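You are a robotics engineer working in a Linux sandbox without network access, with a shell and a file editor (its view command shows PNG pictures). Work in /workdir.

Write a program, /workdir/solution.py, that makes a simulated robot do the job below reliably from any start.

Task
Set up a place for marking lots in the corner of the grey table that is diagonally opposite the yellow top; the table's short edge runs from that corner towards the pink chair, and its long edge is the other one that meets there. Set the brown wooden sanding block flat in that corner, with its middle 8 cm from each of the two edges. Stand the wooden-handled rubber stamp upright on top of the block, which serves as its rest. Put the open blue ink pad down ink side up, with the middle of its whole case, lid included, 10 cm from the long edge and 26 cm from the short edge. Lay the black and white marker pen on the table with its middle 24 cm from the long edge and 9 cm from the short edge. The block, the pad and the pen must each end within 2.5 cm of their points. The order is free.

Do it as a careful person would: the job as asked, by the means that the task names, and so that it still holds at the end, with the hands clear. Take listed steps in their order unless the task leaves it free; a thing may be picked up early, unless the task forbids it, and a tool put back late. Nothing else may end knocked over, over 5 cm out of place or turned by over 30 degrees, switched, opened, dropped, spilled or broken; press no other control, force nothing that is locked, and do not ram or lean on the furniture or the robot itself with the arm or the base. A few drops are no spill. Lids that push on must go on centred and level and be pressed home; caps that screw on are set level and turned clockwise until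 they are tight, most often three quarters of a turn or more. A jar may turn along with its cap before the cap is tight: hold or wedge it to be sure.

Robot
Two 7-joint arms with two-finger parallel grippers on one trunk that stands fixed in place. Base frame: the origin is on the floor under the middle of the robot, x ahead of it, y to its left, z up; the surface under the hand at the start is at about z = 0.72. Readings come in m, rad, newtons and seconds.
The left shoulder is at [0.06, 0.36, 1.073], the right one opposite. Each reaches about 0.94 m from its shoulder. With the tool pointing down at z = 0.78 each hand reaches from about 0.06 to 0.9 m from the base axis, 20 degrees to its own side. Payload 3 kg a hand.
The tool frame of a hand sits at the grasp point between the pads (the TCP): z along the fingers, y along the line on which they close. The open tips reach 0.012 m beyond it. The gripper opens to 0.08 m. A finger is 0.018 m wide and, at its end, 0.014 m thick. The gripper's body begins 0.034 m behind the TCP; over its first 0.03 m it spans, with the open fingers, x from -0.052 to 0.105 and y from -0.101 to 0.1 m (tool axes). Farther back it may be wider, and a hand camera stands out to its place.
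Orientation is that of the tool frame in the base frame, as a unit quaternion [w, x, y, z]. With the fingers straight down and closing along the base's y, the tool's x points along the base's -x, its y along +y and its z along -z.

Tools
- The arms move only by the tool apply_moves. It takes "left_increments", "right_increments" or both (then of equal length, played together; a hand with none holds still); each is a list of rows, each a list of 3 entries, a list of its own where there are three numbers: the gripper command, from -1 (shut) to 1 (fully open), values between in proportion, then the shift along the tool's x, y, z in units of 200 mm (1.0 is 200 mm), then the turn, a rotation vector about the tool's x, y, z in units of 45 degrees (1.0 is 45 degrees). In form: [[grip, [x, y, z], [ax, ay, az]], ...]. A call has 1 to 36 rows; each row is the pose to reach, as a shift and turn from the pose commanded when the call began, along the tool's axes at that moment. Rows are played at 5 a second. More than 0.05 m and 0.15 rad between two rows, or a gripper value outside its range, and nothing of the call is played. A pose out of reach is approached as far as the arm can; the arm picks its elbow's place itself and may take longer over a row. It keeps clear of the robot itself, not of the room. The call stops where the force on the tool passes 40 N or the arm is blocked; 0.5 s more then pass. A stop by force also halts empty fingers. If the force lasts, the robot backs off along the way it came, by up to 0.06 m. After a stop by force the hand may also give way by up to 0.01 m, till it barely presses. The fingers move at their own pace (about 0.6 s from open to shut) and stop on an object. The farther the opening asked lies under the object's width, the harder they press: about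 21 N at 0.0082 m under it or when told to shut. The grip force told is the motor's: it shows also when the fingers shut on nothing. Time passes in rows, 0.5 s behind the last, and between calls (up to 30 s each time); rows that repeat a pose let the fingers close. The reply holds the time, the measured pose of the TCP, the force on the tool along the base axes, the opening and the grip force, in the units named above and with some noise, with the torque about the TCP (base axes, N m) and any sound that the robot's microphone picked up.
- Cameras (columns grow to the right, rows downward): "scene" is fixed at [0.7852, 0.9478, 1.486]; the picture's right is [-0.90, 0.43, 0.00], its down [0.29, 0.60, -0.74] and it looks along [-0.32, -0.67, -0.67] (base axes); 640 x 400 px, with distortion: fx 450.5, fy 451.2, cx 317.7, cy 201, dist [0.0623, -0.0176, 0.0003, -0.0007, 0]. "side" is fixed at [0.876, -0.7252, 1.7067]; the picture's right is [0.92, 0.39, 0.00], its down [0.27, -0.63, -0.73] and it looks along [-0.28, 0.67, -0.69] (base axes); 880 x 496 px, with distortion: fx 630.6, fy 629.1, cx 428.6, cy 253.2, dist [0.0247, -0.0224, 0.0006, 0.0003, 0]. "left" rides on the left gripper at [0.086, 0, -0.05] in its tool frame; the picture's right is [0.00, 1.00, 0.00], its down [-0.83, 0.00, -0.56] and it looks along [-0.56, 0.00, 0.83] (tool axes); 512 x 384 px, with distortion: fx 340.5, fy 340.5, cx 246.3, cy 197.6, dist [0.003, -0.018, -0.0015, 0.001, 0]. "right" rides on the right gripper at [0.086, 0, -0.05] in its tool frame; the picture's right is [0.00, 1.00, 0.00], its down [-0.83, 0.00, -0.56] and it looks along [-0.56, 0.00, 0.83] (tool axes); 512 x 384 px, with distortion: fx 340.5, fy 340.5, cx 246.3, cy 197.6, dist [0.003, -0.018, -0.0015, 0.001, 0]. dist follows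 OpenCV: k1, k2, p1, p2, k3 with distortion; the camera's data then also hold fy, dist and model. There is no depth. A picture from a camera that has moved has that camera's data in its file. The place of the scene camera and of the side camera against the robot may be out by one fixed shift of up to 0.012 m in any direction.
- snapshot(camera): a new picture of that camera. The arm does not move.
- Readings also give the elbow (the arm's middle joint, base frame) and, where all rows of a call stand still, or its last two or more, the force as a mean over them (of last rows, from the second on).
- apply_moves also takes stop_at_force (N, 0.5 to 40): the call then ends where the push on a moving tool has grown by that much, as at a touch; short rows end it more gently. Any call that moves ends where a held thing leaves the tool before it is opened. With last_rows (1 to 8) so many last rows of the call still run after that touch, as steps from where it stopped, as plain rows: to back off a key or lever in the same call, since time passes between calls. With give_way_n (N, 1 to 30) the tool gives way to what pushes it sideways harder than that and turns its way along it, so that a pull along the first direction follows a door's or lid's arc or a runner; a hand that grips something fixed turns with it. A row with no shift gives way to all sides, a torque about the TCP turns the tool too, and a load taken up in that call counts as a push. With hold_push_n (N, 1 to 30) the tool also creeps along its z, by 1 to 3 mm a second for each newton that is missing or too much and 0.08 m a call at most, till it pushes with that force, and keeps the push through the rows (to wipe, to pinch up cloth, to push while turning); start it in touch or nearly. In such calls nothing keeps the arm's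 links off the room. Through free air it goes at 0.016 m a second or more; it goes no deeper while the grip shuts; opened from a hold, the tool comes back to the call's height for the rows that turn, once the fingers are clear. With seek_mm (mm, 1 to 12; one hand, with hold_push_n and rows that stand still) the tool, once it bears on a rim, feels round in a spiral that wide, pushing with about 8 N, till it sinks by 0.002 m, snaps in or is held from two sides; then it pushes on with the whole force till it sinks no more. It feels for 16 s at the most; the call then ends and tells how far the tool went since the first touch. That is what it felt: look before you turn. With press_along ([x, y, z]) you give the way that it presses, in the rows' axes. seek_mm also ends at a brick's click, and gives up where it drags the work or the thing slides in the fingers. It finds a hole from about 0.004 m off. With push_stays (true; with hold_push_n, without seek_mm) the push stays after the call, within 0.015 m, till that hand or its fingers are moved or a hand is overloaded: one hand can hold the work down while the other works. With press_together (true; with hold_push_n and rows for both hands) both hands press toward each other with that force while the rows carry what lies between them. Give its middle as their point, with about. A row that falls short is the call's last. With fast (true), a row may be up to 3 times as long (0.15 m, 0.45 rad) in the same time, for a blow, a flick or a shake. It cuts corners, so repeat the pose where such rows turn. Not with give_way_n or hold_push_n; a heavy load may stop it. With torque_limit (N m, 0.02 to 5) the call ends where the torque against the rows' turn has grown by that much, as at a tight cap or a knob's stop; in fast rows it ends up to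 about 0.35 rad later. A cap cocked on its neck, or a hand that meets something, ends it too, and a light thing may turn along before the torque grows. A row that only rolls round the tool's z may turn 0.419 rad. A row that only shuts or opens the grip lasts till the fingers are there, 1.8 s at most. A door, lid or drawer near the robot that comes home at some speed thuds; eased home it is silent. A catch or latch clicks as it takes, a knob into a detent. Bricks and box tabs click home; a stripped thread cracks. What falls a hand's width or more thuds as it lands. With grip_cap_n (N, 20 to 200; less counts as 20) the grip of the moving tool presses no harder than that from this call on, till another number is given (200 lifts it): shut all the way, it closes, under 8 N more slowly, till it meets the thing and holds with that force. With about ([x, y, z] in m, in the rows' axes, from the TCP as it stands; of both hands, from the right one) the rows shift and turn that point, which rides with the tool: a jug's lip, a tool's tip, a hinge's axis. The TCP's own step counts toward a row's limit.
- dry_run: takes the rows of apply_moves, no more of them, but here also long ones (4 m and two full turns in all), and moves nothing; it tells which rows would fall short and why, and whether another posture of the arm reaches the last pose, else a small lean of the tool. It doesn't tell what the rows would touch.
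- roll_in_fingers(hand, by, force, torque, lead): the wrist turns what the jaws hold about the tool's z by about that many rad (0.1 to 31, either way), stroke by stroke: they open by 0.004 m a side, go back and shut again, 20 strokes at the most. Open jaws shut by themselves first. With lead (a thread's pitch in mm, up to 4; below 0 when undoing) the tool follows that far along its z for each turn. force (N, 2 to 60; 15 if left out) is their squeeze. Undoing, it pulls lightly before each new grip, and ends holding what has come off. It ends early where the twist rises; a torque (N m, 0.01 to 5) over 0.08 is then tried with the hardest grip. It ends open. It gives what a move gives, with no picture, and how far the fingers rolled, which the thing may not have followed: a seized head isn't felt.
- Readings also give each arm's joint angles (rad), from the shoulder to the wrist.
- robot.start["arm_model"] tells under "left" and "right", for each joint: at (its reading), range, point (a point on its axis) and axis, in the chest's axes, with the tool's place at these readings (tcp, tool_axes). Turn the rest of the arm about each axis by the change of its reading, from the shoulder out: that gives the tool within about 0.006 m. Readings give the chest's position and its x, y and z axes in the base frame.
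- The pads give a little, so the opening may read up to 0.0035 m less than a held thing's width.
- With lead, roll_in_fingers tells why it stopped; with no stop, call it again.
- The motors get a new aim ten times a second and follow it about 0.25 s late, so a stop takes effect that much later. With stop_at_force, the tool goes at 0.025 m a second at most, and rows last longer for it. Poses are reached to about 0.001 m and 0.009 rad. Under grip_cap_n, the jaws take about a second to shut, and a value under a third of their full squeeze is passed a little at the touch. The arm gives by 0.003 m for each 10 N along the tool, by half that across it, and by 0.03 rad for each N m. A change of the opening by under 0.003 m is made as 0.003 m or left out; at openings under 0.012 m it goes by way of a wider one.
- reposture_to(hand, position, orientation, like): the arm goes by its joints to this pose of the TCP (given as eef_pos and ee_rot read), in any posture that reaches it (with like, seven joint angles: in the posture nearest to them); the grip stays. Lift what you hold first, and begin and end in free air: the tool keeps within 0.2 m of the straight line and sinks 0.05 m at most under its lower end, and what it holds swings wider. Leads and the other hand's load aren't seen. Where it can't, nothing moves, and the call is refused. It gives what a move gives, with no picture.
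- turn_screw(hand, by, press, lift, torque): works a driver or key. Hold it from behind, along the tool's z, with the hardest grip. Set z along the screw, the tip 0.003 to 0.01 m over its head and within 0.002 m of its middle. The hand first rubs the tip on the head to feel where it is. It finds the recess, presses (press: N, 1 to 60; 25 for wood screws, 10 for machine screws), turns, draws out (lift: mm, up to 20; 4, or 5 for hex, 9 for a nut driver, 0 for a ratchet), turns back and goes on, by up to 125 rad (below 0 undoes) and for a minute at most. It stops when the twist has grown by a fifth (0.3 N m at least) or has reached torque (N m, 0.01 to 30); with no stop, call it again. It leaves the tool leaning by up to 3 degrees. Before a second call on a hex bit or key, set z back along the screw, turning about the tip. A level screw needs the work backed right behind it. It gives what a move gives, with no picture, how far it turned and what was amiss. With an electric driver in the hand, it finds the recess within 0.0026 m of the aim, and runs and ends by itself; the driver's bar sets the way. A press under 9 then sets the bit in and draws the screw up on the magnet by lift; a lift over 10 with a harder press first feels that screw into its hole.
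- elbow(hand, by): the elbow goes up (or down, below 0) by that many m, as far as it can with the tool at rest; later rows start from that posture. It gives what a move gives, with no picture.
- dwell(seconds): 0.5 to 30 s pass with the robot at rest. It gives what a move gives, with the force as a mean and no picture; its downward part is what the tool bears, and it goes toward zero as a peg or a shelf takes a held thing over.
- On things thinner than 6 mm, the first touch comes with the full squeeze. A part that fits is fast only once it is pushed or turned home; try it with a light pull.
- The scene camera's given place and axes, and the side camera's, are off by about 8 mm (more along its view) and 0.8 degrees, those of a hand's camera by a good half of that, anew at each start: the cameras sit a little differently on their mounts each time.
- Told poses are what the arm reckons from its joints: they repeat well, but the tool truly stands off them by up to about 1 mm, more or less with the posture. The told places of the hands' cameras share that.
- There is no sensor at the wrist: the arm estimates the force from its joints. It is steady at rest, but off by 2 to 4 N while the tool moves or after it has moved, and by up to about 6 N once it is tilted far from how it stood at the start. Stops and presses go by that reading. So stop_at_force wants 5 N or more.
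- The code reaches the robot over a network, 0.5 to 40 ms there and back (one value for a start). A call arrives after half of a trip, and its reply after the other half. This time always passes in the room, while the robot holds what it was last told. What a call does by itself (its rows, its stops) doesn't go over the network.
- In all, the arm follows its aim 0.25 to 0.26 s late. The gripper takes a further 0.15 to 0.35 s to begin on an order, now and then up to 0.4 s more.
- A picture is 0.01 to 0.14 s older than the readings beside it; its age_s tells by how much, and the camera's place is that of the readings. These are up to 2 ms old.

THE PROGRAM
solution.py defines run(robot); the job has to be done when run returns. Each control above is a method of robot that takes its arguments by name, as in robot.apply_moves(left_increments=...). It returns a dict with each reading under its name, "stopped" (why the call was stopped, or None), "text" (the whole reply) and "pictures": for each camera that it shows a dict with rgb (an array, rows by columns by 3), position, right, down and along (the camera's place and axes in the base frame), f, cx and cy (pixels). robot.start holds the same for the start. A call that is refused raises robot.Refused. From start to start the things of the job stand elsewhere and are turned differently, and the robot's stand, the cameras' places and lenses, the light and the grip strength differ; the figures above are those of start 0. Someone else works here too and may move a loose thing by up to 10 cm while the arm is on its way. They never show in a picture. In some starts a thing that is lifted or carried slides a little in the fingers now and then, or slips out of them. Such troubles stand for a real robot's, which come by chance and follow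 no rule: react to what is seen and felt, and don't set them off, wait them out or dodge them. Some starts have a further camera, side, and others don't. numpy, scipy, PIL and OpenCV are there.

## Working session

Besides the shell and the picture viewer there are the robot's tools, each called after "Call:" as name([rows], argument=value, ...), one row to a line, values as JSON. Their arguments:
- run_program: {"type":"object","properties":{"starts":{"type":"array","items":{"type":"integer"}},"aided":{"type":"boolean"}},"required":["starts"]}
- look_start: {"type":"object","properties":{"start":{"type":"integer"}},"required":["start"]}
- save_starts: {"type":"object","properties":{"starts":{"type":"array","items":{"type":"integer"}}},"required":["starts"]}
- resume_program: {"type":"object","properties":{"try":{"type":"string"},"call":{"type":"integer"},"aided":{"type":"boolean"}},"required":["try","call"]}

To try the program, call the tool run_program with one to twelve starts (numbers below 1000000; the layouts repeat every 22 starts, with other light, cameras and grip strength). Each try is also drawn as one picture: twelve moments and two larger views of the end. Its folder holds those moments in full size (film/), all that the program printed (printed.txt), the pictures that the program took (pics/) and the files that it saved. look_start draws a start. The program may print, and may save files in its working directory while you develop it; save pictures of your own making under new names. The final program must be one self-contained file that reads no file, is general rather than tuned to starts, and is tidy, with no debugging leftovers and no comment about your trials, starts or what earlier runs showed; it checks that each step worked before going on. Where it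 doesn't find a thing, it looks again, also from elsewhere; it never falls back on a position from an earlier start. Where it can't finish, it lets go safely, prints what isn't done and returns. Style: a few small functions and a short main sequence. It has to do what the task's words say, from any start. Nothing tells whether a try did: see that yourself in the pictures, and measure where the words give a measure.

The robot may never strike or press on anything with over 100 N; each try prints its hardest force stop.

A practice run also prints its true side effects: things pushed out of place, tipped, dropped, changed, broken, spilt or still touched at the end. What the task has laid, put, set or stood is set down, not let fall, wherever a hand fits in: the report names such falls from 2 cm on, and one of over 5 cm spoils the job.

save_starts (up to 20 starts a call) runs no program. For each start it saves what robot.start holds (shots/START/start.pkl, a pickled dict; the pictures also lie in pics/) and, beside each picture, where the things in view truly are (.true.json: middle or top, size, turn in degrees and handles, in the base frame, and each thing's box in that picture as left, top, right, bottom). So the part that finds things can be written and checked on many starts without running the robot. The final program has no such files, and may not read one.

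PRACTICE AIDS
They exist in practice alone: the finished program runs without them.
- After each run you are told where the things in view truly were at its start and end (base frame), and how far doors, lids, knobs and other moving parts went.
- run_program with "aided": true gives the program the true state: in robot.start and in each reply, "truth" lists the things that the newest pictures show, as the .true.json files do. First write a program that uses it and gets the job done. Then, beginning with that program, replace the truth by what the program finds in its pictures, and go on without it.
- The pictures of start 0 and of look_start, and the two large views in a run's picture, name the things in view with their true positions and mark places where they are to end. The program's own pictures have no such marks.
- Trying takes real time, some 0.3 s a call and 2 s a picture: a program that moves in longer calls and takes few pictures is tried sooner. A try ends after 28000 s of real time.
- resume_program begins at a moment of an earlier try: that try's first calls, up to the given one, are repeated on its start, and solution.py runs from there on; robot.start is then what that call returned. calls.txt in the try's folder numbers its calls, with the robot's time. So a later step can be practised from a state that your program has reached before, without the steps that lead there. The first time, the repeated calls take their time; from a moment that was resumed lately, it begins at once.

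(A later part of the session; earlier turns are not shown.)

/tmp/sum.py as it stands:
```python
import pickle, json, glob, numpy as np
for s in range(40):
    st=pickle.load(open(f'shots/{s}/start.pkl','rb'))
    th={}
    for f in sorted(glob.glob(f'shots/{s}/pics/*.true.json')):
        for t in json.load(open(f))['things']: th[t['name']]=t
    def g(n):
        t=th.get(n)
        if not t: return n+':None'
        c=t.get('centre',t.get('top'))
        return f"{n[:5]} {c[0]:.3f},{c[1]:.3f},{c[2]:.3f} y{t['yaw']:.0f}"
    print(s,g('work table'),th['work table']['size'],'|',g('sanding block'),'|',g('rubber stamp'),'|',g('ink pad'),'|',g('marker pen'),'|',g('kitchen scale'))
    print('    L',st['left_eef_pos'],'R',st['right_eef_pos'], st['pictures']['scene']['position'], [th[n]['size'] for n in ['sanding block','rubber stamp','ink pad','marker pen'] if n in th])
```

```bash
cd /workdir && cat -n dev/main.py
```

```text
     1	"""Sets up a place for marking lots: block, ink pad and pen at their points by the table's corner, the stamp on the block.
     2	
     3	Each round surveys the table with the hand cameras and then moves one thing that is not yet in place.
     4	A hand's pose is [x, y, z, yaw, tilt]; a thing's place is [x, y, z, yaw] of the middle of its underside.
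     5	"""
     6	import itertools
     7	from collections import namedtuple
     8	
     9	import cv2
    10	import numpy as np
    11	from scipy.ndimage import minimum_filter
    12	from scipy.spatial.transform import Rotation
    13	
    14	TABLE_Z = 0.72
    15	TRAVEL_Z = 0.97
    16	SIZES = {"block": (0.11, 0.062, 0.03), "pad": (0.11, 0.144, 0.016), "pen": (0.135, 0.02, 0.018), "stamp": (0.062, 0.032, 0.078)}
    17	POINTS = {"block": (0.08, 0.08), "pad": (0.10, 0.26), "pen": (0.24, 0.09)}  # from the long edge, from the short edge
    18	TOLERANCE = 0.015
    19	MAX_ROUNDS = 20
    20	
    21	# Poses of the left hand; the right hand takes their mirror images.
    22	PARK = (0.565, 0.6, 1.04, 0, 0)
    23	LOOKOUTS = [(0.7, 0.3, 1.1, 0, 0), (0.56, 0.24, 1.12, 0, 0.21), (0.42, 0.18, 1.12, 0, 0.44)]
    24	OTHER_LOOKOUTS = [(0.7, 0.48, 1.06, 0.4, 0), (0.5, 0.44, 1.1, 0, 0.26), (0.55, 0.1, 1.1, -0.5, 0.17), (0.7, 0.1, 1.05, 0, 0)]
    25	
    26	
    27	# ---------------------------------------------------------------- geometry
    28	
    29	def wrap(angle):
    30	    return (angle + np.pi) % (2 * np.pi) - np.pi
    31	
    32	
    33	def distance(a, b):
    34	    return np.linalg.norm((a - b)[..., :2], axis=-1)
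    35	
    36	
    37	def lattice(low, high, step):
    38	    axes = [np.linspace(a, b, int(np.ceil((b - a) / step - 1e-6)) + 1) for a, b in zip(low, high)]
    39	    return np.stack(np.meshgrid(*axes, indexing="ij"), -1).reshape(-1, len(axes))
    40	
    41	
    42	def box(length, width, height, step=0.003):
    43	    return lattice([-length / 2, -width / 2, 0], [length / 2, width / 2, height], step)
    44	
    45	
    46	def placed(points, place):
    47	    """Points given in the frame of a place, or of many places, in the base frame."""
    48	    x, y, z = np.float32(points).T
    49	    px, py, pz, yaw = np.float32(place).T[:4, :, None] if np.ndim(place) > 1 else place[:4]
    50	    return np.stack([px + x * np.cos(yaw) - y * np.sin(yaw), py + x * np.sin(yaw) + y * np.cos(yaw), pz + z], -1)
    51	
    52	
    53	def attitude(pose):
    54	    return Rotation.from_euler("ZY", np.asarray(pose)[..., 3:] + [0, np.pi])
    55	
    56	
    57	def at_height(pose, z):
    58	    return np.array([*pose[:2], z, *pose[3:]])
    59	
    60	
    61	def polyline(stops, step, turn):
    62	    parts = []
    63	    for a, b in zip(stops, stops[1:]):
    64	        count = int(max(np.linalg.norm(b[:3] - a[:3]) / step, np.abs(b[3:] - a[3:]).sum() / turn)) + 1
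    65	        parts.append(np.linspace(a, b, count + 1)[1:])
    66	    return np.vstack(parts)
    67	
    68	
    69	CELL = 0.004
    70	GRID = lattice([-0.2, -0.8, TABLE_Z], [1.4 - CELL, 0.8 - CELL, TABLE_Z], CELL).reshape(400, 400, 3)
    71	
    72	
    73	def cells(points):
    74	    """The index into GRID of the cells under these points."""
    75	    index = np.clip(np.rint((points - GRID[0, 0]) / CELL), 0, len(GRID) - 1).astype(int)
    76	    return index[..., 0], index[..., 1]
    77	
    78	
    79	# ---------------------------------------------------------------- pictures
    80	
    81	FINGERTIP = (0.007, 0, 0.012)  # the edge of the shut pads that the hand's camera sees, in the tool frame
    82	PADS_WIDTH = 0.0172
    83	
    84	# Ranges of log brightness, log red/green and log blue/green against the table's grey, and the softness of their limits.
    85	COLOURS = {
    86	    "bare": ([-0.6, -0.09, -0.07], [0.25, 0.07, 0.055], 0.04),
    87	    "wood": ([-0.95, 0.06, -0.6], [0.7, 0.42, -0.17], 0.1),
    88	    "ink": ([-1.4, -1.0, 0.25], [0.6, -0.1, 1.0], 0.1),
    89	    "yellow": ([-0.8, 0.0, -1.6], [0.5, 0.35, -0.62], 0.1),
    90	    "pink": ([-0.8, 0.6, 0.4], [0.5, 1.6, 1.3], 0.1),
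    91	}
    92	
    93	
    94	class View:
    95	    """A picture of a hand's camera, as maps of colour classes that can be read at points in space."""
    96	
    97	    def __init__(self, picture, fingertip, opening):
    98	        self.lens = np.array([[picture["f"], 0, picture["cx"]], [0, picture["fy"], picture["cy"]], [0, 0, 1]])
    99	        self.axes = np.array([picture["right"], picture["down"], picture["along"]])
   100	        self.position, self.fingertip, self.opening = np.array(picture["position"]), fingertip, opening
   101	        rgb = cv2.undistort(np.ascontiguousarray(picture["rgb"]), self.lens, np.array(picture["dist"], float))
   102	        self.maps = {"logs": np.log(cv2.GaussianBlur(np.float32(rgb), (0, 0), 1) + 8)}
   103	
   104	    def develop(self, grey, tip):
   105	        """Corrects the camera's place by where the fingertip shows, sorts the colours and masks the fingers."""
   106	        self.position = self.fingertip - tip[2] * np.linalg.solve(self.lens, [*tip[:2], 1]) @ self.axes
   107	        red, green, blue = cv2.split(self.maps["logs"] - np.float32(grey))
   108	        colour = np.dstack([(red + green + blue) / 3, red - green, blue - green])
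   109	        rows, columns = np.indices(red.shape)
   110	        beside = np.abs(columns - tip[0]) - self.opening / 2 * self.lens[0, 0] / tip[2]
   111	        colour[(rows > tip[1] - 8) & (beside > -14) & (beside < 130)] = np.nan
   112	        colour[:3] = colour[-3:] = colour[:, :4] = colour[:, -4:] = np.nan
   113	        self.maps = {"light": colour[..., 0] / 0.25, "dark": colour[..., 0] / -0.35}
   114	        for name, (low, high, soft) in COLOURS.items():
   115	            self.maps[name] = np.float32(np.clip(np.minimum(colour - low, high - colour).min(-1) / soft + 0.5, 0, 1))
   116	        return self
   117	
   118	    def sample(self, channel, points):
   119	        """The map's values where an array [n, m, 3] of points appears; nan where they can't be seen."""
   120	        image = np.float32(points - self.position) @ np.float32(self.lens @ self.axes).T
   121	        pixels = image[..., :2] / np.maximum(image[..., 2:], 1e-4)
   122	        return cv2.remap(self.maps[channel], pixels, None, cv2.INTER_LINEAR, borderValue=(np.nan,) * 3)
   123	
   124	
   125	def steepest(profile):
   126	    """Where a profile falls most steeply, to a fraction of a pixel."""
   127	    fall = -np.gradient(profile)
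   128	    weights = np.maximum(fall - fall.max() / 2, 1e-9) * (np.abs(np.arange(len(fall)) - fall.argmax()) < 4)
   129	    return np.average(np.arange(len(fall)), weights=weights)
   130	
   131	
   132	def calibrate(views):
   133	    """The table's grey, and the column, row and depth of the shut fingers' tip, from several views of one camera."""
   134	    ahead = lattice([0.45, -0.3, TABLE_Z], [0.8, 0.3, TABLE_Z], 0.01)[None]
   135	    grey = np.nanmedian(np.hstack([view.sample("logs", ahead) for view in views])[0], axis=0)
   136	    light = np.max([view.maps["logs"].mean(-1) for view in views], axis=0)
   137	    column = 200 + np.argmin(cv2.blur(light, (55, 15))[348, 200:295])
   138	    row = 265 + steepest(light[265:350, column - 15:column + 15].mean(1))
   139	    across = light[round(row) + 4:round(row) + 20].mean(0)
   140	    left = column - 50 + steepest(across[column - 50:column])
   141	    right = column + 50 - steepest(across[column + 50:column:-1])
   142	    return grey, np.array([(left + right) / 2, row, PADS_WIDTH * views[0].lens[0, 0] / (right - left)])
   143	
   144	
   145	def mean_seen(values, unseen):
   146	    count = np.isfinite(values).sum(0)
   147	    return np.float32(np.where(count > 0, np.nansum(values, 0) / np.maximum(count, 1), unseen))
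   148	
   149	
   150	def mosaic(views, channel, height=0.0, unseen=0.0):
   151	    return mean_seen([view.sample(channel, GRID + [0, 0, height]) for view in views], unseen)
   152	
   153	
   154	# ---------------------------------------------------------------- finding the table and the things
   155	
   156	class Table(namedtuple("Table", "corner short long")):
   157	    """The corner opposite the yellow top, and the directions of the two edges that leave it."""
   158	
   159	    def place(self, from_long, from_short, turn=0.0):
   160	        x, y = self.corner + from_long * self.short + from_short * self.long
   161	        return np.array([x, y, TABLE_Z, np.arctan2(self.short[1], self.short[0]) + turn])
   162	
   163	    def area(self, margin):
   164	        from_long, from_short = ((GRID[..., :2] - self.corner) @ way for way in (self.short, self.long))
   165	        return (from_long > margin) & (from_long < 0.7) & (from_short > margin) & (from_short < 1.2)
   166	
   167	
   168	def find_table(views):
   169	    yellow, pink = (GRID[mosaic(views, colour) > 0.6][:, :2] for colour in ("yellow", "pink"))
   170	    slopes = np.nan_to_num(np.dstack(np.gradient(mosaic(views, "bare", unseen=np.nan))))
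   171	    steep = np.linalg.norm(slopes, axis=-1) > 0.05
   172	    points, slopes = GRID[steep][:, :2], slopes[steep]
   173	
   174	    def longest_edge(angle):
   175	        inward = np.array([np.cos(angle), np.sin(angle)])
   176	        votes = np.bincount(((points @ inward + 2) / 0.001).astype(int), slopes @ inward, 4000)
   177	        votes = np.convolve(votes, np.hanning(25), "same") * CELL
   178	        return votes.max(), ((votes.argmax() + 0.5) * 0.001 - 2) * inward, inward
   179	
   180	    edges = [longest_edge(angle) for angle in np.radians(np.arange(0, 360, 0.25))]
   181	    lengths = np.reshape([edge[0] for edge in edges], (4, -1))
   182	    sides = edges[np.argmax((lengths ** 2).sum(0))::lengths.shape[1]]
   183	    corners = [(a[1] + b[1], a[2], b[2]) for a, b in zip(sides, sides[1:] + sides[:1]) if min(a[0], b[0]) > 0.15]
   184	    if not corners or min(len(yellow), len(pink)) < 30:
   185	        return None
   186	    corner, *ways = max(corners, key=lambda found: distance(found[0], np.median(yellow, 0)))
   187	    return Table(corner, *sorted(ways, key=lambda way: way @ (corner - np.median(pink, 0))))
   188	
   189	
   190	Outline = namedtuple("Outline", "channel points normals heights")
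   191	
   192	
   193	def rectangle(channel, length, width, heights, middle=(0, 0)):
   194	    points, normals, half = [], [], np.array([length, width]) / 2
   195	    for normal in np.array([[1, 0], [-1, 0], [0, 1], [0, -1]]):
   196	        side = half * normal[::-1]
   197	        for share in np.linspace(-0.7, 0.7, int(np.abs(side).sum() / 0.007) + 1):
   198	            points.append(middle + half * normal + share * side)
   199	            normals.append(normal)
   200	    return Outline(channel, np.array(points), np.array(normals), heights)
   201	
   202	
   203	ROUND = np.array([[np.cos(angle), np.sin(angle)] for angle in np.arange(20) * np.pi / 10])
   204	KNOB = Outline("wood", 0.016 * ROUND, ROUND, (0.062,))
   205	OUTLINES = {
   206	    "block": [rectangle("wood", 0.109, 0.06, (0.028, 0.002))],
   207	    "pad": [rectangle("ink", 0.1, 0.062, (0.011,), (0, -0.036)), rectangle("dark", 0.112, 0.074, (0.005,), (0, 0.035))],
   208	    "pen": [rectangle("dark", 0.053, 0.019, (0.012,), (0.044, 0)), rectangle("light", 0.077, 0.016, (0.012,), (-0.0215, 0))],
   209	    "stamp": [KNOB, rectangle("wood", 0.062, 0.031, (0.016, 0.003))],
   210	}
   211	LEAST_SCORE = {"block": 0.42, "pad": 0.3, "pen": 0.62, "stamp": 0.4, "knob": 0.45, "close": 0.45}
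   212	
   213	
   214	def match(views, outlines, places, depths, unseen):
   215	    """For each place, how well the views show these outlines there: near 1 for a clear step of colour all round."""
   216	    scores = []
   217	    for outline in outlines:
   218	        channel, points, normals, heights = outline
   219	        rings = np.vstack([np.c_[points + side * depth * normals, [z] * len(points)]
   220	                           for side, z, depth in itertools.product([-1, 1], heights, depths)])
   221	        if outline is KNOB:  # a ball's outline faces the camera
   222	            probes = [places[:, None, :3] + [0, 0, heights[0]] + rings[:, :2] @ view.axes[:2] for view in views]
   223	        else:
   224	            probes = [placed(rings, places)] * len(views)
   225	        values = np.array([view.sample(channel, part) for view, part in zip(views, probes)])
   226	        values = values.reshape(len(views), len(places), 2, len(heights), -1)
   227	        steps = np.fmax.reduce(values[:, :, 0] - values[:, :, 1], axis=2)
   228	        scores.append(mean_seen(np.clip(steps, -1, 1), unseen).mean(1))
   229	    return (np.mean(scores, 0) + np.min(scores, 0)) / 2
   230	
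   231	
   232	def refine(views, outlines, guess, unseen=0.0, pull=0.0):
   233	    """The best place near a guess, and its score; pull is the cost of each metre away from the guess."""
   234	    place = guess
   235	    for span in 0.008 / 2 ** np.arange(5):
   236	        places = place + lattice([-1, -1, 0, -1], [1, 1, 0, 1], 0.5) * [span, span, 0, 16 * span]
   237	        scores = match(views, outlines, places, (0.0012, 0.003, 0.005), unseen) - pull * distance(places, guess)
   238	        place = places[scores.argmax()]
   239	    return place, scores.max()
   240	
   241	
   242	def search(views, outlines, area, height=0.0):
   243	    """The best place within an area of GRID, and its score, for a thing that stands that high over the table."""
   244	    first = outlines[0]
   245	    layer = mosaic(views, first.channel, height + first.heights[0])
   246	    scale = np.ptp(first.points, axis=0).min() / CELL / 3
   247	    blobs = np.where(area, cv2.GaussianBlur(layer, (0, 0), scale) - cv2.GaussianBlur(layer, (0, 0), 2 * scale), -9)
   248	    seeds = GRID[::2, ::2].reshape(-1, 3)[np.argsort(-blobs[::2, ::2], axis=None)[:120]]
   249	    places = np.vstack([np.c_[seeds - placed([*first.points.mean(0), -height], [0, 0, 0, yaw]), [yaw] * len(seeds)]
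   250	                        for yaw in np.radians(np.arange(0, 360, 10))])
   251	    best = places[np.argsort(-match(views, outlines, places, (0.006,), 0.0))[:4]]
   252	    return max((refine(views, outlines, place) for place in best), key=lambda found: found[1])
   253	
   254	
   255	def find_things(cameras, table):
   256	    """The places of the things that stand on the table. Each camera's views are searched apart, as the two disagree a little."""
   257	    things, area = {}, table.area(-0.01)
   258	    for name in SIZES:
   259	        if name == "stamp" and "block" in things:
   260	            area[cells(placed(box(0.13, 0.08, 0), things["block"]))] = False
   261	        found = sorted((search(views, OUTLINES[name], area) for views in cameras if views), key=lambda found: -found[1])
   262	        places = [place for place, score in found if score > LEAST_SCORE[name] and distance(place, found[0][0]) < 0.015]
< truncated lines 264-391 >
...(*self.calibration) for view in views]
   391	
   392	
   393	# ---------------------------------------------------------------- planning a move
   394	
   395	class Grip(namedtuple("Grip", "at turn tilt opening width cost")):
   396	    """The TCP and the hand's yaw in the thing's frame, the hand's tilt, and the fingers' gap before and after shutting."""
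   397	
   398	    def pose(self, arm, place):
   399	        return arm.unwound([*placed(self.at, place), place[3] + self.turn, self.tilt])
   400	
   401	    def hand(self):
   402	        """Points on the underside of the open fingers and of the gripper's body, in the frame of the hand's pose."""
   403	        finger = lattice([-0.009, self.opening / 2, 0.012], [0.009, self.opening / 2 + 0.015, 0.012], 0.01)
   404	        body = lattice([-0.052, -0.1, -0.034], [0.105, 0.1, -0.034], 0.015)
   405	        lean = attitude([0, 0, 0, 0, self.tilt])
   406	        return lean.apply(np.vstack([finger, finger * [1, -1, 1]])), lean.apply(body)
   407	
   408	
   409	def grips(name):
   410	    """The ways to take a thing; a hand that leans, or holds it off its middle, costs more."""
   411	    for tilt in np.radians([0, -12, -20, 15, 30, 40]):
   412	        if name == "stamp":  # under the bulge of the knob, from which it hangs
   413	            for turn in np.arange(12) * np.pi / 6:
   414	                at = attitude([0, 0, 0, turn, tilt]).apply([0, 0, 0.016]) + [0, 0, 0.062]
   415	                yield Grip(at, turn, tilt, 0.06, 0.025, 4 * abs(tilt))
   416	            continue
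   417	        z = 0.012 * np.cos(tilt) + 0.009 * abs(np.sin(tilt))
   418	        for turn, x in itertools.product([0, np.pi], np.linspace(-0.045, 0.045, 7)):
   419	            cost = 4 * abs(tilt) + 60 * abs(x)
   420	            if name == "block":
   421	                yield Grip((x, 0, z + 0.005), turn, tilt, 0.08, 0.062, cost)
   422	            if name == "pen":
   423	                yield Grip((x + 0.005, 0, z + 0.002), turn, tilt, 0.036, 0.016, cost)
   424	                yield Grip((x + 0.005, 0, z + 0.002), turn, tilt, 0.026, 0.016, cost + 0.5)
   425	            if name == "pad":  # across the tray
   426	                yield Grip((x, -0.035, z + 0.005), turn, tilt, 0.08, 0.073, cost)
   427	            if name == "pad" and tilt == 0 and abs(x) < 0.04:  # by the lid's outer wall
   428	                yield Grip((x, 0.071, z + 0.005), turn, tilt, 0.024, 0.0024, cost + 5)
   429	
   430	
   431	class Relief:
   432	    """How high the table is covered by clutter and by the things that stay where they are."""
   433	
   434	    def __init__(self, table, things, clutter):
   435	        heights = np.zeros(clutter.shape, np.float32)
   436	        for name, place in things.items():
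   437	            for length, width, height in [(0.062, 0.032, 0.02), (0.032, 0.032, 0.078)] if name == "stamp" else [SIZES[name]]:
   438	                under = cells(placed(box(length, width, 0, CELL / 2), place))
   439	                heights[under] = np.maximum(heights[under], place[2] + height - TABLE_Z)
   440	        self.clutter, self.heights = clutter, cv2.dilate(heights, np.ones((3, 3)))
   441	        rough = cv2.dilate(np.maximum(self.heights, 0.02 * np.float32(clutter)), np.ones((5, 5)))
   442	        self.hazard = rough / 0.02 + 3 * ~table.area(0)
   443	        # Room for a load that sags over low things, yet no more height than a thing may fall from.
   444	        self.safe_z = TABLE_Z + np.interp(rough, [0, 0.016, 0.034, 0.2], [0.016, 0.04, 0.048, 0.214])
   445	
   446	    def gap(self, points):
   447	        return (points[:, 2] - TABLE_Z - self.heights[cells(points)]).min()
   448	
   449	    def crowding(self, fingers, body):
   450	        """The cost of having the hand at these points; the fingers may, as a last resort, come down on something low."""
   451	        if self.gap(fingers) < -0.015 or self.gap(body) < 0.006:
   452	            return np.inf
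   453	        return 20 * (self.gap(fingers) < -0.003) + 3 * self.clutter[cells(fingers)].mean() + self.clutter[cells(body)].mean()
   454	
   455	
   456	def cheapest_path(costs):
   457	    """One cell of each layer of costs [layer, row, column], next to the one before, from the middle to the middle."""
   458	    path, totals = [np.array(costs.shape[1:]) // 2], np.full(costs.shape, np.inf)
   459	    totals[0][tuple(path[0])] = 0
   460	    for layer in range(1, len(costs)):
   461	        totals[layer] = costs[layer] + minimum_filter(totals[layer - 1], (5, 3))
   462	    for total in totals[-2::-1]:
   463	        near = np.clip(path[-1] + lattice([-2, -1], [2, 1], 1).astype(int), 0, np.array(total.shape) - 1)
   464	        path.append(near[total[tuple(near.T)].argmin()])
   465	    return (np.arange(len(costs)), *np.transpose(path[::-1]))
   466	
   467	
   468	def route(name, grip, pick, put, relief):
   469	    """The hand's way with the thing, and its risk: low, and round whatever the thing must not fall on."""
   470	    load = placed(box(*SIZES[name][:2], 0, 0.016) - grip.at, [0, 0, 0, -grip.turn])
   471	    dx, dy = (put - pick)[:2] / (distance(put, pick) + 1e-9)
   472	    detours = lattice([-18, -YAWS], [18, YAWS], 1).reshape(37, -1, 2)
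   473	    poses = np.vstack([pick, polyline([pick, put], 0.02, 0.08)])[:, None, None] + detours @ [[-0.012 * dy, 0.012 * dx, 0, 0, 0], [0, 0, 0, 0.15, 0]]
   474	    swept = placed(np.vstack([load, grip.hand()[1]]), poses.reshape(-1, 5)).reshape(*poses.shape[:3], -1, 3)
   475	    under = cells(swept)
   476	    poses[..., 2] += (relief.safe_z[under] - swept[..., 2]).max(-1)
   477	    lifts = poses[..., 2] - TABLE_Z - grip.at[2]
   478	    risks = np.sqrt(relief.hazard[under][..., :len(load)].mean(-1)) + 100 * np.maximum(lifts - 0.049, 0)
   479	    path = cheapest_path(risks + 5 * lifts + 0.002 * np.abs(detours).sum(-1))
   480	    way = poses[path]
   481	    z = np.max([way[:, 2], np.r_[way[1:, 2], put[2] + 0.016], np.r_[pick[2] + 0.016, way[:-1, 2]]], axis=0)
   482	    way[:, 2] = np.minimum(np.maximum.accumulate(z), np.maximum.accumulate(z[::-1])[::-1])
   483	    return way, risks[path].sum()
   484	YAWS = 5
   485	
   486	Plan = namedtuple("Plan", "name arm grip pick put relief")
   487	
   488	
   489	def plans_for(name, start, goals, arms, relief, failed):
   490	    """The best few ways to take a thing from its place to one of the goals, each with its cost."""
   491	    goals = [goal for goal in goals if relief.gap(placed(box(*SIZES[name][:2], 0), goal)) > -0.006]
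   492	    options = []
   493	    for grip, arm in itertools.product(grips(name), arms):
   494	        pick, hand = grip.pose(arm, start), grip.hand()
   495	
   496	        def cost_at(pose):
   497	            if not arm.reaches(pose):
   498	                return np.inf
   499	            folded = max(0, 0.35 - arm.stretch(at_height(pose, TRAVEL_Z)))
   500	            return relief.crowding(*(placed(part, pose) for part in hand)) + 0.15 * abs(pose[3]) + 10 * folded
   501	
   502	        cost = grip.cost + cost_at(pick) + abs(pick[1] - arm.shoulder[1]) + sum(2 for pose in failed if np.abs(pose - pick).max() < 0.03)
   503	        for put in [grip.pose(arm, goal) for goal in goals if cost < np.inf]:
   504	            options.append((cost + cost_at(put) + 0.3 * abs(put[3] - pick[3]), Plan(name, arm, grip, pick, put, relief)))
   505	    return [option for option in sorted(options, key=lambda option: option[0])[:6] if option[0] < np.inf]
   506	
   507	
   508	# ---------------------------------------------------------------- the job
   509	
   510	class Job:
   511	    def __init__(self, robot):
   512	        self.arms = [Arm(robot, "left", 1), Arm(robot, "right", -1)]
   513	        self.table, self.things, self.clutter = None, {}, None
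   514	        self.failed, self.slipped, self.set_aside = [], set(), set()
   515	
   516	    def survey(self):
   517	        """Finds the table, the things and the clutter; looks from other places too while anything is missing."""
   518	        views = []
   519	        for lookouts in (LOOKOUTS, OTHER_LOOKOUTS):
   520	            for arm in self.arms:
   521	                views += arm.look_from([arm.mirrored(pose) for pose in lookouts])
   522	            self.table = self.table or (views and find_table(views))
   523	            if not self.table:
   524	                continue
   525	            self.things = find_things(views, self.table)
   526	            if "block" in self.things and "stamp" not in self.things:
   527	                self.find_stamp_on(self.things["block"])
   528	            self.clutter = find_clutter(views, self.table, self.things)
   529	            if len(self.things) == len(SIZES):
   530	                return
   531	
   532	    def find_stamp_on(self, block):
   533	        """Looks at a slant from two sides, so that an upright stamp's knob stands out from the block."""
   534	        views, yaws = [], []
   535	        for turn, arm in itertools.product([90, -90, 60, -120, 120, -60, 30, -150, 150, -30], self.arms):
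   536	            yaw = block[3] + np.radians(turn)
   537	            pose = arm.unwound([*placed([-0.14, 0, 0], [*block[:2], TRAVEL_Z, yaw]), yaw, -0.2])
   538	            if len(views) < 2 and arm.reaches(pose) and arm.stretch(pose) > 0.3 and all(abs(wrap(yaw - other)) > 1.3 for other in yaws):
   539	                views += arm.look_from([pose])
   540	                yaws.append(yaw)
   541	        if views:
   542	            place, score = search(views, [KNOB], distance(GRID, block[:3]) < 0.05, SIZES["block"][2])
   543	            if score > LEAST_SCORE["knob"]:
   544	                self.things["stamp"] = np.r_[place[:3], block[3]]
   545	
   546	    def goals(self, name):
   547	        if name != "stamp":
   548	            return [self.table.place(*POINTS[name], turn) for turn in np.arange(4) * np.pi / 2]
   549	        return [self.things["block"] + [0, 0, SIZES["block"][2], turn] for turn in (0, np.pi)] if self.in_place("block") else []
   550	
   551	    def spare_places(self):
   552	        """A place near the corner with much room round it, away from the things and their goals."""
   553	        free = self.table.area(0) & (self.clutter == 0)
   554	        for place in [*self.things.values(), *(self.table.place(*point) for point in POINTS.values())]:
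   555	            free &= distance(GRID, place[:3]) > 0.07
   556	        room = cv2.distanceTransform(np.uint8(free), cv2.DIST_L2, 3) * CELL
   557	        spot = GRID.reshape(-1, 3)[np.argmax(np.minimum(room, 0.1) - 0.1 * distance(GRID[..., :2], self.table.corner))]
   558	        return [np.r_[spot, turn] for turn in np.arange(4) * np.pi / 2]
   559	
   560	    def in_place(self, name):
   561	        return (name in self.things and name not in self.slipped
   562	                and any(np.linalg.norm((self.things[name] - goal)[:3]) < TOLERANCE for goal in self.goals(name)))
   563	
   564	    def undone(self):
   565	        return [name for name in SIZES if not self.in_place(name)]
   566	
   567	    def plans(self):
   568	        """Moves to a goal first; then, for a thing that is in the way or that no one arm can bring, to a spare place."""
   569	        stacked = "stamp" in self.things and self.things["stamp"][2] > TABLE_Z + 0.01
   570	        names = [name for name in self.undone() if name in self.things and not (name == "block" and stacked)]
   571	        for aside, name in itertools.product([False, True], names):
   572	            if aside and name in self.set_aside and not stacked:
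   573	                continue
   574	            if aside:
   575	                self.set_aside.add(name)
   576	            relief = Relief({other: place for other, place in self.things.items() if other != name}, self.clutter)
   577	            goals = self.spare_places() if aside else self.goals(name)
   578	            yield from plans_for(name, self.things[name], goals, self.arms, relief, self.failed)
   579	
   580	    def move_one(self):
   581	        """Carries out the best plan that the arm can follow; False if there is none."""
   582	        for plan in self.plans():
   583	            name, arm, grip, put, _ = plan
   584	            pick = grip.pose(arm, self.things[name])
   585	            way = [pick, *route(plan, pick, self.table)[::4], put, at_height(put, TRAVEL_Z)]
   586	            possible = arm.travel(at_height(pick, TRAVEL_Z)) and arm.can_follow(*way)
   587	            if possible:
   588	                arm.set_fingers(grip.opening)
   589	                if self.take(name, arm, grip):
   590	                    self.carry(plan)
   591	                else:
   592	                    self.failed.append(pick)
   593	                arm.set_fingers(grip.opening)
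   594	            arm.park()
   595	            if possible:
   596	                return True
   597	        return False
   598	
   599	    def take(self, name, arm, grip):
   600	        """Comes down in stages, making sure at each that the thing is still there, and grips it."""
   601	        for height in (0.075, SIZES[name][2] - grip.at[2] + 0.022, 0):
   602	            view = arm.snapshot().develop(*arm.calibration)
   603	            place, score = refine([view], OUTLINES[name], self.things[name], unseen=0.4, pull=3)
   604	            if score < LEAST_SCORE["close"] or distance(place, self.things[name]) > 0.014:
   605	                return False
   606	            self.things[name] = place
   607	            if arm.lower(grip.pose(arm, place) + [0, 0, height, 0, 0]) > grip.spare + (0.004 if height else 0):
   608	                return False
   609	        return arm.shuts_on(grip.width)
   610	
   611	    def carry(self, plan):
   612	        """Brings the held thing to its goal and lowers it till it stands; where the way is barred, lowers it there."""
   613	        name, arm, grip, put, _ = plan
   614	        way = route(plan, grip.pose(arm, self.things[name]), self.table)
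   615	        arrived = arm.move(way[0], step=0.012) and arm.move(*way[1:])
   616	        self.slipped.add(name)
   617	        if arm.shuts_on(grip.width):
   618	            for depth in (0.006, 0.04):
   619	                if arm.lower(at_height(put if arrived else arm.pose(), put[2] - depth)) > 0.002:
   620	                    break
   621	            self.slipped.discard(name)
   622	
   623	
   624	def run(robot):
   625	    job = Job(robot)
   626	    for arm in job.arms:
   627	        arm.park()
   628	    job.survey()
   629	    for _ in range(MAX_ROUNDS):
   630	        if not job.undone() or not job.move_one():
   631	            break
   632	        job.survey()
   633	    for name in job.undone():
   634	        print(f"Not done: the {name} is not in its place." if name in job.things else f"Not done: the {name} was not found.")
   635	    if not job.undone():
   636	        print("Done: all four things are in their places.")
```

```bash
cd /workdir && cat dev/tail.py && cat dev/build.sh && cat dev/sum.py && ls dev runs | head -80
```

```text
# ---- development only
import pickle as _pickle, time as _time
_F = open("log.txt", "w"); _SHOTS = []; _T = {}
_N = {"sanding block": "block", "rubber stamp": "stamp", "ink pad": "pad", "marker pen": "pen"}
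def log(*a): print(*a, file=_F, flush=True)
def _snapshot(self):
    r = self.robot.snapshot(camera=self.name); picture = r["pictures"][self.name]; pose = self.pose()
    tr = r.get("truth", [])
    for t in tr:
        if t["name"] in _N: _T[_N[t["name"]]] = np.array([*t["centre"][:2], t["foot_top_z"][0], np.radians(t["yaw"]), t["tilt"]])
        if t["name"] == "work table":
            h = np.radians(t["yaw"] + 180); _T["table"] = np.r_[placed([-0.3675, -0.61, 0], np.r_[t["top"], h]), h]
    tag = "close" if self.opening else "side" if pose[2] < 1.0 else "survey"
    _SHOTS.append(dict(tag=tag, arm=self.name, pic=dict(picture), truth=tr, pose=pose, width=self.read("grip_width"), clock=self.state["clock"]))
    return View(picture, self.rotation().apply(FINGERTIP) + self.read("eef_pos"), self.read("grip_width"))
Arm.snapshot = _snapshot
def _name(outlines): return next((n for n in OUTLINES if OUTLINES[n] is outlines), "knob")
def _err(n, p):
    t = _T.get("stamp" if n == "knob" else n)
    return "%s" % p.round(3) + ("" if t is None else " err %.1f%s" % (1000 * distance(p[:2], t[:2]), " TILT %d" % t[4] if t[4] > 3 else " up" if t[2] > 0.73 else ""))
_search, _refine, _call, _lower, _shuts, _follow = search, refine, Arm.call, Arm.lower, Arm.shuts_on, Arm.can_follow
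def search(views, outlines, *a):
    p, s = _search(views, outlines, *a); log("  S", _name(outlines), "%.2f" % s, _err(_name(outlines), p), "n=%d" % len(views)); return p, s
def refine(views, outlines, guess, **k):
    p, s = _refine(views, outlines, guess, **k)
    if k: log("  T", _name(outlines), "%.2f" % s, "shift %.1f" % (1000 * distance(p, guess)), _err(_name(outlines), p), "#%d" % (len(_SHOTS) - 1))
    return p, s
def call(self, control, **k):
    def wrapped(**k):
        try: return control(**k)
        except self.robot.Refused as e: log("  !! refused", self.name, k.get("position"), str(e)[:200]); raise
    ok = _call(self, wrapped, **k)
    if self.state["stopped"] and "changed by as much" not in self.state["stopped"]: log("  !! stopped", self.name, self.pose().round(3), self.read("grip_width"), self.state["stopped"][:120], self.state["clock"])
    return ok
def lower(self, pose):
    left = _lower(self, pose)
    if left > 0.0015: log("  lower left %.4f" % left, np.round(self.read("wrist_force"), 0))
    return left
def shuts(self, w):
    ok = _shuts(self, w); log("  shut", self.read("grip_width"), "OK" if ok else "!! EMPTY", self.state["clock"]); return ok
def follow(self, *s):
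    ok = _follow(self, *s)
    if not ok: log("  !! dry run fails", self.name, s[0].round(3), s[-2].round(3))
    return ok
Arm.call, Arm.lower, Arm.shuts_on, Arm.can_follow = call, lower, shuts, follow
_take, _carry, _survey = Job.take, Job.carry, Job.survey
def take(self, name, arm, grip):
    log("take", name, arm.name, np.round(grip.at, 3), "tilt", np.degrees(grip.tilt).round(), arm.pose().round(2), arm.state["clock"])
    ok = _take(self, name, arm, grip)
    if not ok: log("  !! take failed")
    return ok
def carry(self, plan):
    way = route(plan, plan.grip.pose(plan.arm, self.things[plan.name]), self.table)
    log("  carry to", plan.put.round(3), "n", len(way), "lift %.3f" % (way[:, 2].max() - TABLE_Z - plan.grip.at[2])); _carry(self, plan)
def survey(self):
    first = self.table is None; log("survey", max(a.state["clock"] for a in self.arms), "#%d" % len(_SHOTS)); _survey(self)
    if first and self.table:
        log("  table", np.round(self.table.corner, 3), [round(float(1000 * distance(self.table.place(*p)[:2], placed([*p, 0], _T["table"])[:2])), 1) for p in POINTS.values()] if "table" in _T else "", [a.calibration[1].round(3).tolist() for a in self.arms])
    if self.table: log("  undone", self.undone(), {n: round(1000 * distance(self.things[n], self.goals(n)[0])) for n in self.things if self.goals(n) and distance(self.things[n], self.goals(n)[0]) < 0.05})
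    if PROBE and self.table and self.in_place("block") and not self.in_place("stamp") and "stamp" in self.things and not _T.get("probed"):
        _T["probed"] = 1; keep = self.things["stamp"]; log("  bare block probe"); self.find_stamp_on(self.things["block"]); self.things["stamp"] = keep
PROBE = True
Job.take, Job.carry, Job.survey = take, carry, survey
_run = run
def run(robot):
    try: _run(robot)
    finally:
        for e in _SHOTS: e["pic"]["rgb"] = cv2.imencode(".png", e["pic"]["rgb"])[1]
        _pickle.dump(_SHOTS, open("shots.pkl", "wb"))
#!/bin/bash
cd /workdir
if [ "$1" = final ]; then cp dev/main.py solution.py; else cat dev/main.py dev/tail.py $2 > solution.py; fi
cd tmp && python -c "import runpy; runpy.run_path('../solution.py'); print('builds')"
import sys,glob,re,collections,numpy as np
R=collections.defaultdict(list)
for d in sorted(sum([glob.glob('runs/%s_*'%a) for a in sys.argv[1:]],[]),key=lambda d:(d[5:8],int(d.split('start')[1]))):
    L=open(d+'/log.txt').read().splitlines(); o=[]; bare=False
    for l in L:
        w=l.split()
        if l.startswith('take'): o.append('%s(%s%s)'%(w[1],w[2][0],'' if 'tilt 0.0' in l else ' t'+re.search(r'tilt (\S+)',l)[1][:-2]))
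        if 'lift' in l and float(w[-1])>0.02: o.append('^'+w[-1][3:])
        if '!!' in l: o.append('!!'+('slip' if 'left the tool' in l else l.strip()[3:60]))
        if 'bare block' in l: bare=True
        if w[0]=='table': o.append(re.findall(r'\[[^\]]*\]',l)[1].replace(' ','') if 'err' in L[1] else '')
        if w[0]=='S' and 'n=14' in l or 'n=15' in l: o.append('+' if w[1]=='block' else '')
        if w[0] in 'ST':
            e=re.search(r'err (\S+)',l); e=float(e[1]) if e else 0
            k=(w[0],w[1]+(' bare' if bare else ' absent' if e>25 else '')); R[k].append((float(w[2]),e,d[5:])); bare=False
    print(d[5:],' '.join(x for x in o if x),'|',[l for l in L if 'undone' in l][-1].strip()[7:].replace("'",''))
for k,r in sorted(R.items()):
    a=np.array([x[:2] for x in r]); print(k,len(r),'score',np.percentile(a[:,0],[0,50,100]).round(2),'min@',r[a[:,0].argmin()][2],'max@',r[a[:,0].argmax()][2],'err',np.percentile(a[:,1],[50,100]).round(1),r[a[:,1].argmax()][2])
dev:
aided.py
aided_main.py
aided_v1.py
base.py
build.sh
colours.py
cover.py
crops.py
data.py
evalb.py
evalc.py
evalf.py
evalk.py
evalm.py
evalv.py
geo.py
inhand.py
inkstat.py
layouts.py
main.py
main_v1.py
mont.py
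motion.py
shots.py
show2.py
showfp.py
showk.py
showlog.py
simplan.py
sum.py
tail.py
tune.py
vision.py
vision_v1.py

runs:
003_start19
004_start0
005_start0
006_start0
007_start19
007_start5
008_start0
008_start18
008_start19
008_start5
008_start7
008_start9
009_start19
009_start20
009_start7
010_start1
010_start10
010_start11
010_start12
010_start2
010_start3
010_start4
010_start6
010_start8
011_start6
012_start6
013_start20
014_start6
015_start13
015_start14
017_start15
017_start16
017_start17
017_start19
017_start20
017_start21
017_start5
017_start6
```

```bash
cd /workdir && sed -n 254,392p dev/main.py
```

```text
def find_things(cameras, table):
    """The places of the things that stand on the table. Each camera's views are searched apart, as the two disagree a little."""
    things, area = {}, table.area(-0.01)
    for name in SIZES:
        if name == "stamp" and "block" in things:
            area[cells(placed(box(0.13, 0.08, 0), things["block"]))] = False
        found = sorted((search(views, OUTLINES[name], area) for views in cameras if views), key=lambda found: -found[1])
        places = [place for place, score in found if score > LEAST_SCORE[name] and distance(place, found[0][0]) < 0.015]
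        if places:
            things[name] = np.r_[np.mean(places, 0)[:3], places[0][3]]
    return things


def find_clutter(views, table, things):
    """The cells of the table on which something else lies."""
    layers = [view.sample("bare", GRID) for view in views]
    for (view, layer), (name, place) in itertools.product(zip(views, layers), things.items()):
        rays = placed(box(*np.add(SIZES[name], [0.016, 0.016, 0]), 0.002), place) - view.position
        layer[cells(view.position + rays * (TABLE_Z - view.position[2]) / rays[:, 2:])] = np.nan
    clutter = np.uint8((mean_seen(layers, 1.0) < 0.55) & table.area(0.015))
    cv2.drawContours(clutter, cv2.findContours(clutter, cv2.RETR_EXTERNAL, cv2.CHAIN_APPROX_NONE)[0], -1, 1, cv2.FILLED)
    return cv2.morphologyEx(clutter, cv2.MORPH_OPEN, np.ones((5, 5)))


# ---------------------------------------------------------------- the arms

class Arm:
    def __init__(self, robot, name, side):
        self.robot, self.name, self.side = robot, name, side
        self.shoulder = np.array([0.06, 0.36 * side, 1.073])
        self.state, self.opening, self.calibration = robot.start, 0.08, None

    def read(self, key):
        return self.state[f"{self.name}_{key}"]

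    def rotation(self):
        return Rotation.from_quat(np.roll(self.read("ee_rot"), -1))

    def pose(self):
        axes = self.rotation().as_matrix()
        return self.unwound([*self.read("eef_pos"), np.arctan2(-axes[0, 1], axes[1, 1]), np.arctan2(axes[2, 0], -axes[2, 2])])

    def mirrored(self, pose):
        return np.multiply(pose, [1, self.side, 1, self.side, 1])

    def bearing(self, pose):
        return np.arctan2(pose[1] - self.shoulder[1], pose[0] - self.shoulder[0])

    def twist(self, pose):
        """How far the last joint is from the middle of its range."""
        return pose[3] - self.bearing(pose) + self.side * np.pi / 4

    def unwound(self, pose):
        return np.add(pose, [0, 0, 0, wrap(self.twist(pose)) - self.twist(pose), 0])

    def stretch(self, pose):
        """The distance from the shoulder to the wrist."""
        span, (yaw, tilt) = pose[:3] - self.shoulder, pose[3:]
        along = -span @ [np.sin(tilt) * np.cos(yaw), np.sin(tilt) * np.sin(yaw), np.cos(tilt)]
        return np.hypot(along - 0.207, np.sqrt(span @ span - along ** 2) - 0.088)

    def reaches(self, pose):
        return abs(self.twist(pose)) < 2.65 and all(0.205 < self.stretch(at_height(pose, z)) < 0.712 for z in (pose[2], TRAVEL_Z))

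    def rows(self, poses):
        poses, back = np.array(poses), self.rotation().inv()
        shifts = back.apply(poses[:, :3] - self.read("eef_pos")) / 0.2
        turns = (back * attitude(poses)).as_rotvec()
        for last, turn in zip(turns, turns[1:]):
            if np.linalg.norm(turn - last) > np.pi:
                turn *= 1 - 2 * np.pi / np.linalg.norm(turn)
        rows = [[self.opening / 0.04 - 1, shift.tolist(), turn.tolist()] for shift, turn in zip(shifts, turns / (np.pi / 4))]
        return {f"{self.name}_increments": rows}

    def call(self, control, **arguments):
        try:
            self.state = control(**arguments)
        except self.robot.Refused:
            return False
        return not self.state["stopped"]

    def can_follow(self, *stops):
        try:
            return "every row is in reach" in self.robot.dry_run(**self.rows(polyline([self.pose(), *stops], 0.5, 1.0)))
        except self.robot.Refused:
            return False

    def move(self, *stops, step=0.025, **limits):
        """Goes straight from stop to stop; True if it arrived."""
        path = polyline([self.pose(), *stops], step, 0.12)
        parts = np.array_split(path, (len(path) + 34) // 35)
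        return (all(self.call(self.robot.apply_moves, **self.rows([*part, part[-1]]), **limits) for part in parts)
                and np.linalg.norm(self.pose()[:3] - path[-1, :3]) < 0.008)

    def lower(self, pose):
        """Goes down to a pose, slowly at the end, or until it touches something; returns the height that was left."""
        for _ in range(2):
            nearly = at_height(pose, min(pose[2] + 0.014, self.pose()[2]))
            self.move(*np.linspace(nearly, pose, 8), step=0.008, stop_at_force=7)
            if self.pose()[2] - pose[2] < 0.008:
                break
        return self.pose()[2] - pose[2]

    def swing(self, pose):
        elbow_up = [-self.side * self.bearing(pose), 0.3, 0, 1.8, 0, 1.0, self.side * (pose[3] - self.bearing(pose))]
        return self.call(self.robot.reposture_to, hand=self.name, position=pose[:3].tolist(),
                         orientation=np.roll(attitude(pose).as_quat(), 1).tolist(), like=elbow_up)

    def travel(self, pose):
        """Rises clear of the table and swings to a pose above it, if need be by way of the middle."""
        if self.pose()[2] < TRAVEL_Z - 0.01 and not self.move(at_height(self.pose(), TRAVEL_Z)):
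            return False
        return self.swing(pose) or (self.swing(self.mirrored(LOOKOUTS[1])) and self.swing(pose))

    def park(self):
        self.travel(self.mirrored(PARK))

    def set_fingers(self, opening):
        self.opening = opening
        self.call(self.robot.apply_moves, **self.rows([self.pose()] * 2))

    def shuts_on(self, width):
        self.set_fingers(0)
        return width / 2 < self.read("grip_width") < width + 0.009

    def snapshot(self):
        picture = self.robot.snapshot(camera=self.name)["pictures"][self.name]
        return View(picture, self.rotation().apply(FINGERTIP) + self.read("eef_pos"), self.read("grip_width"))

    def look_from(self, poses):
        self.set_fingers(0)
        views = [self.snapshot() for pose in poses if self.travel(pose)]
        self.park()
        if views and not self.calibration:
            self.calibration = calibrate(views)
        return [view.develop(*self.calibration) for view in views]
```

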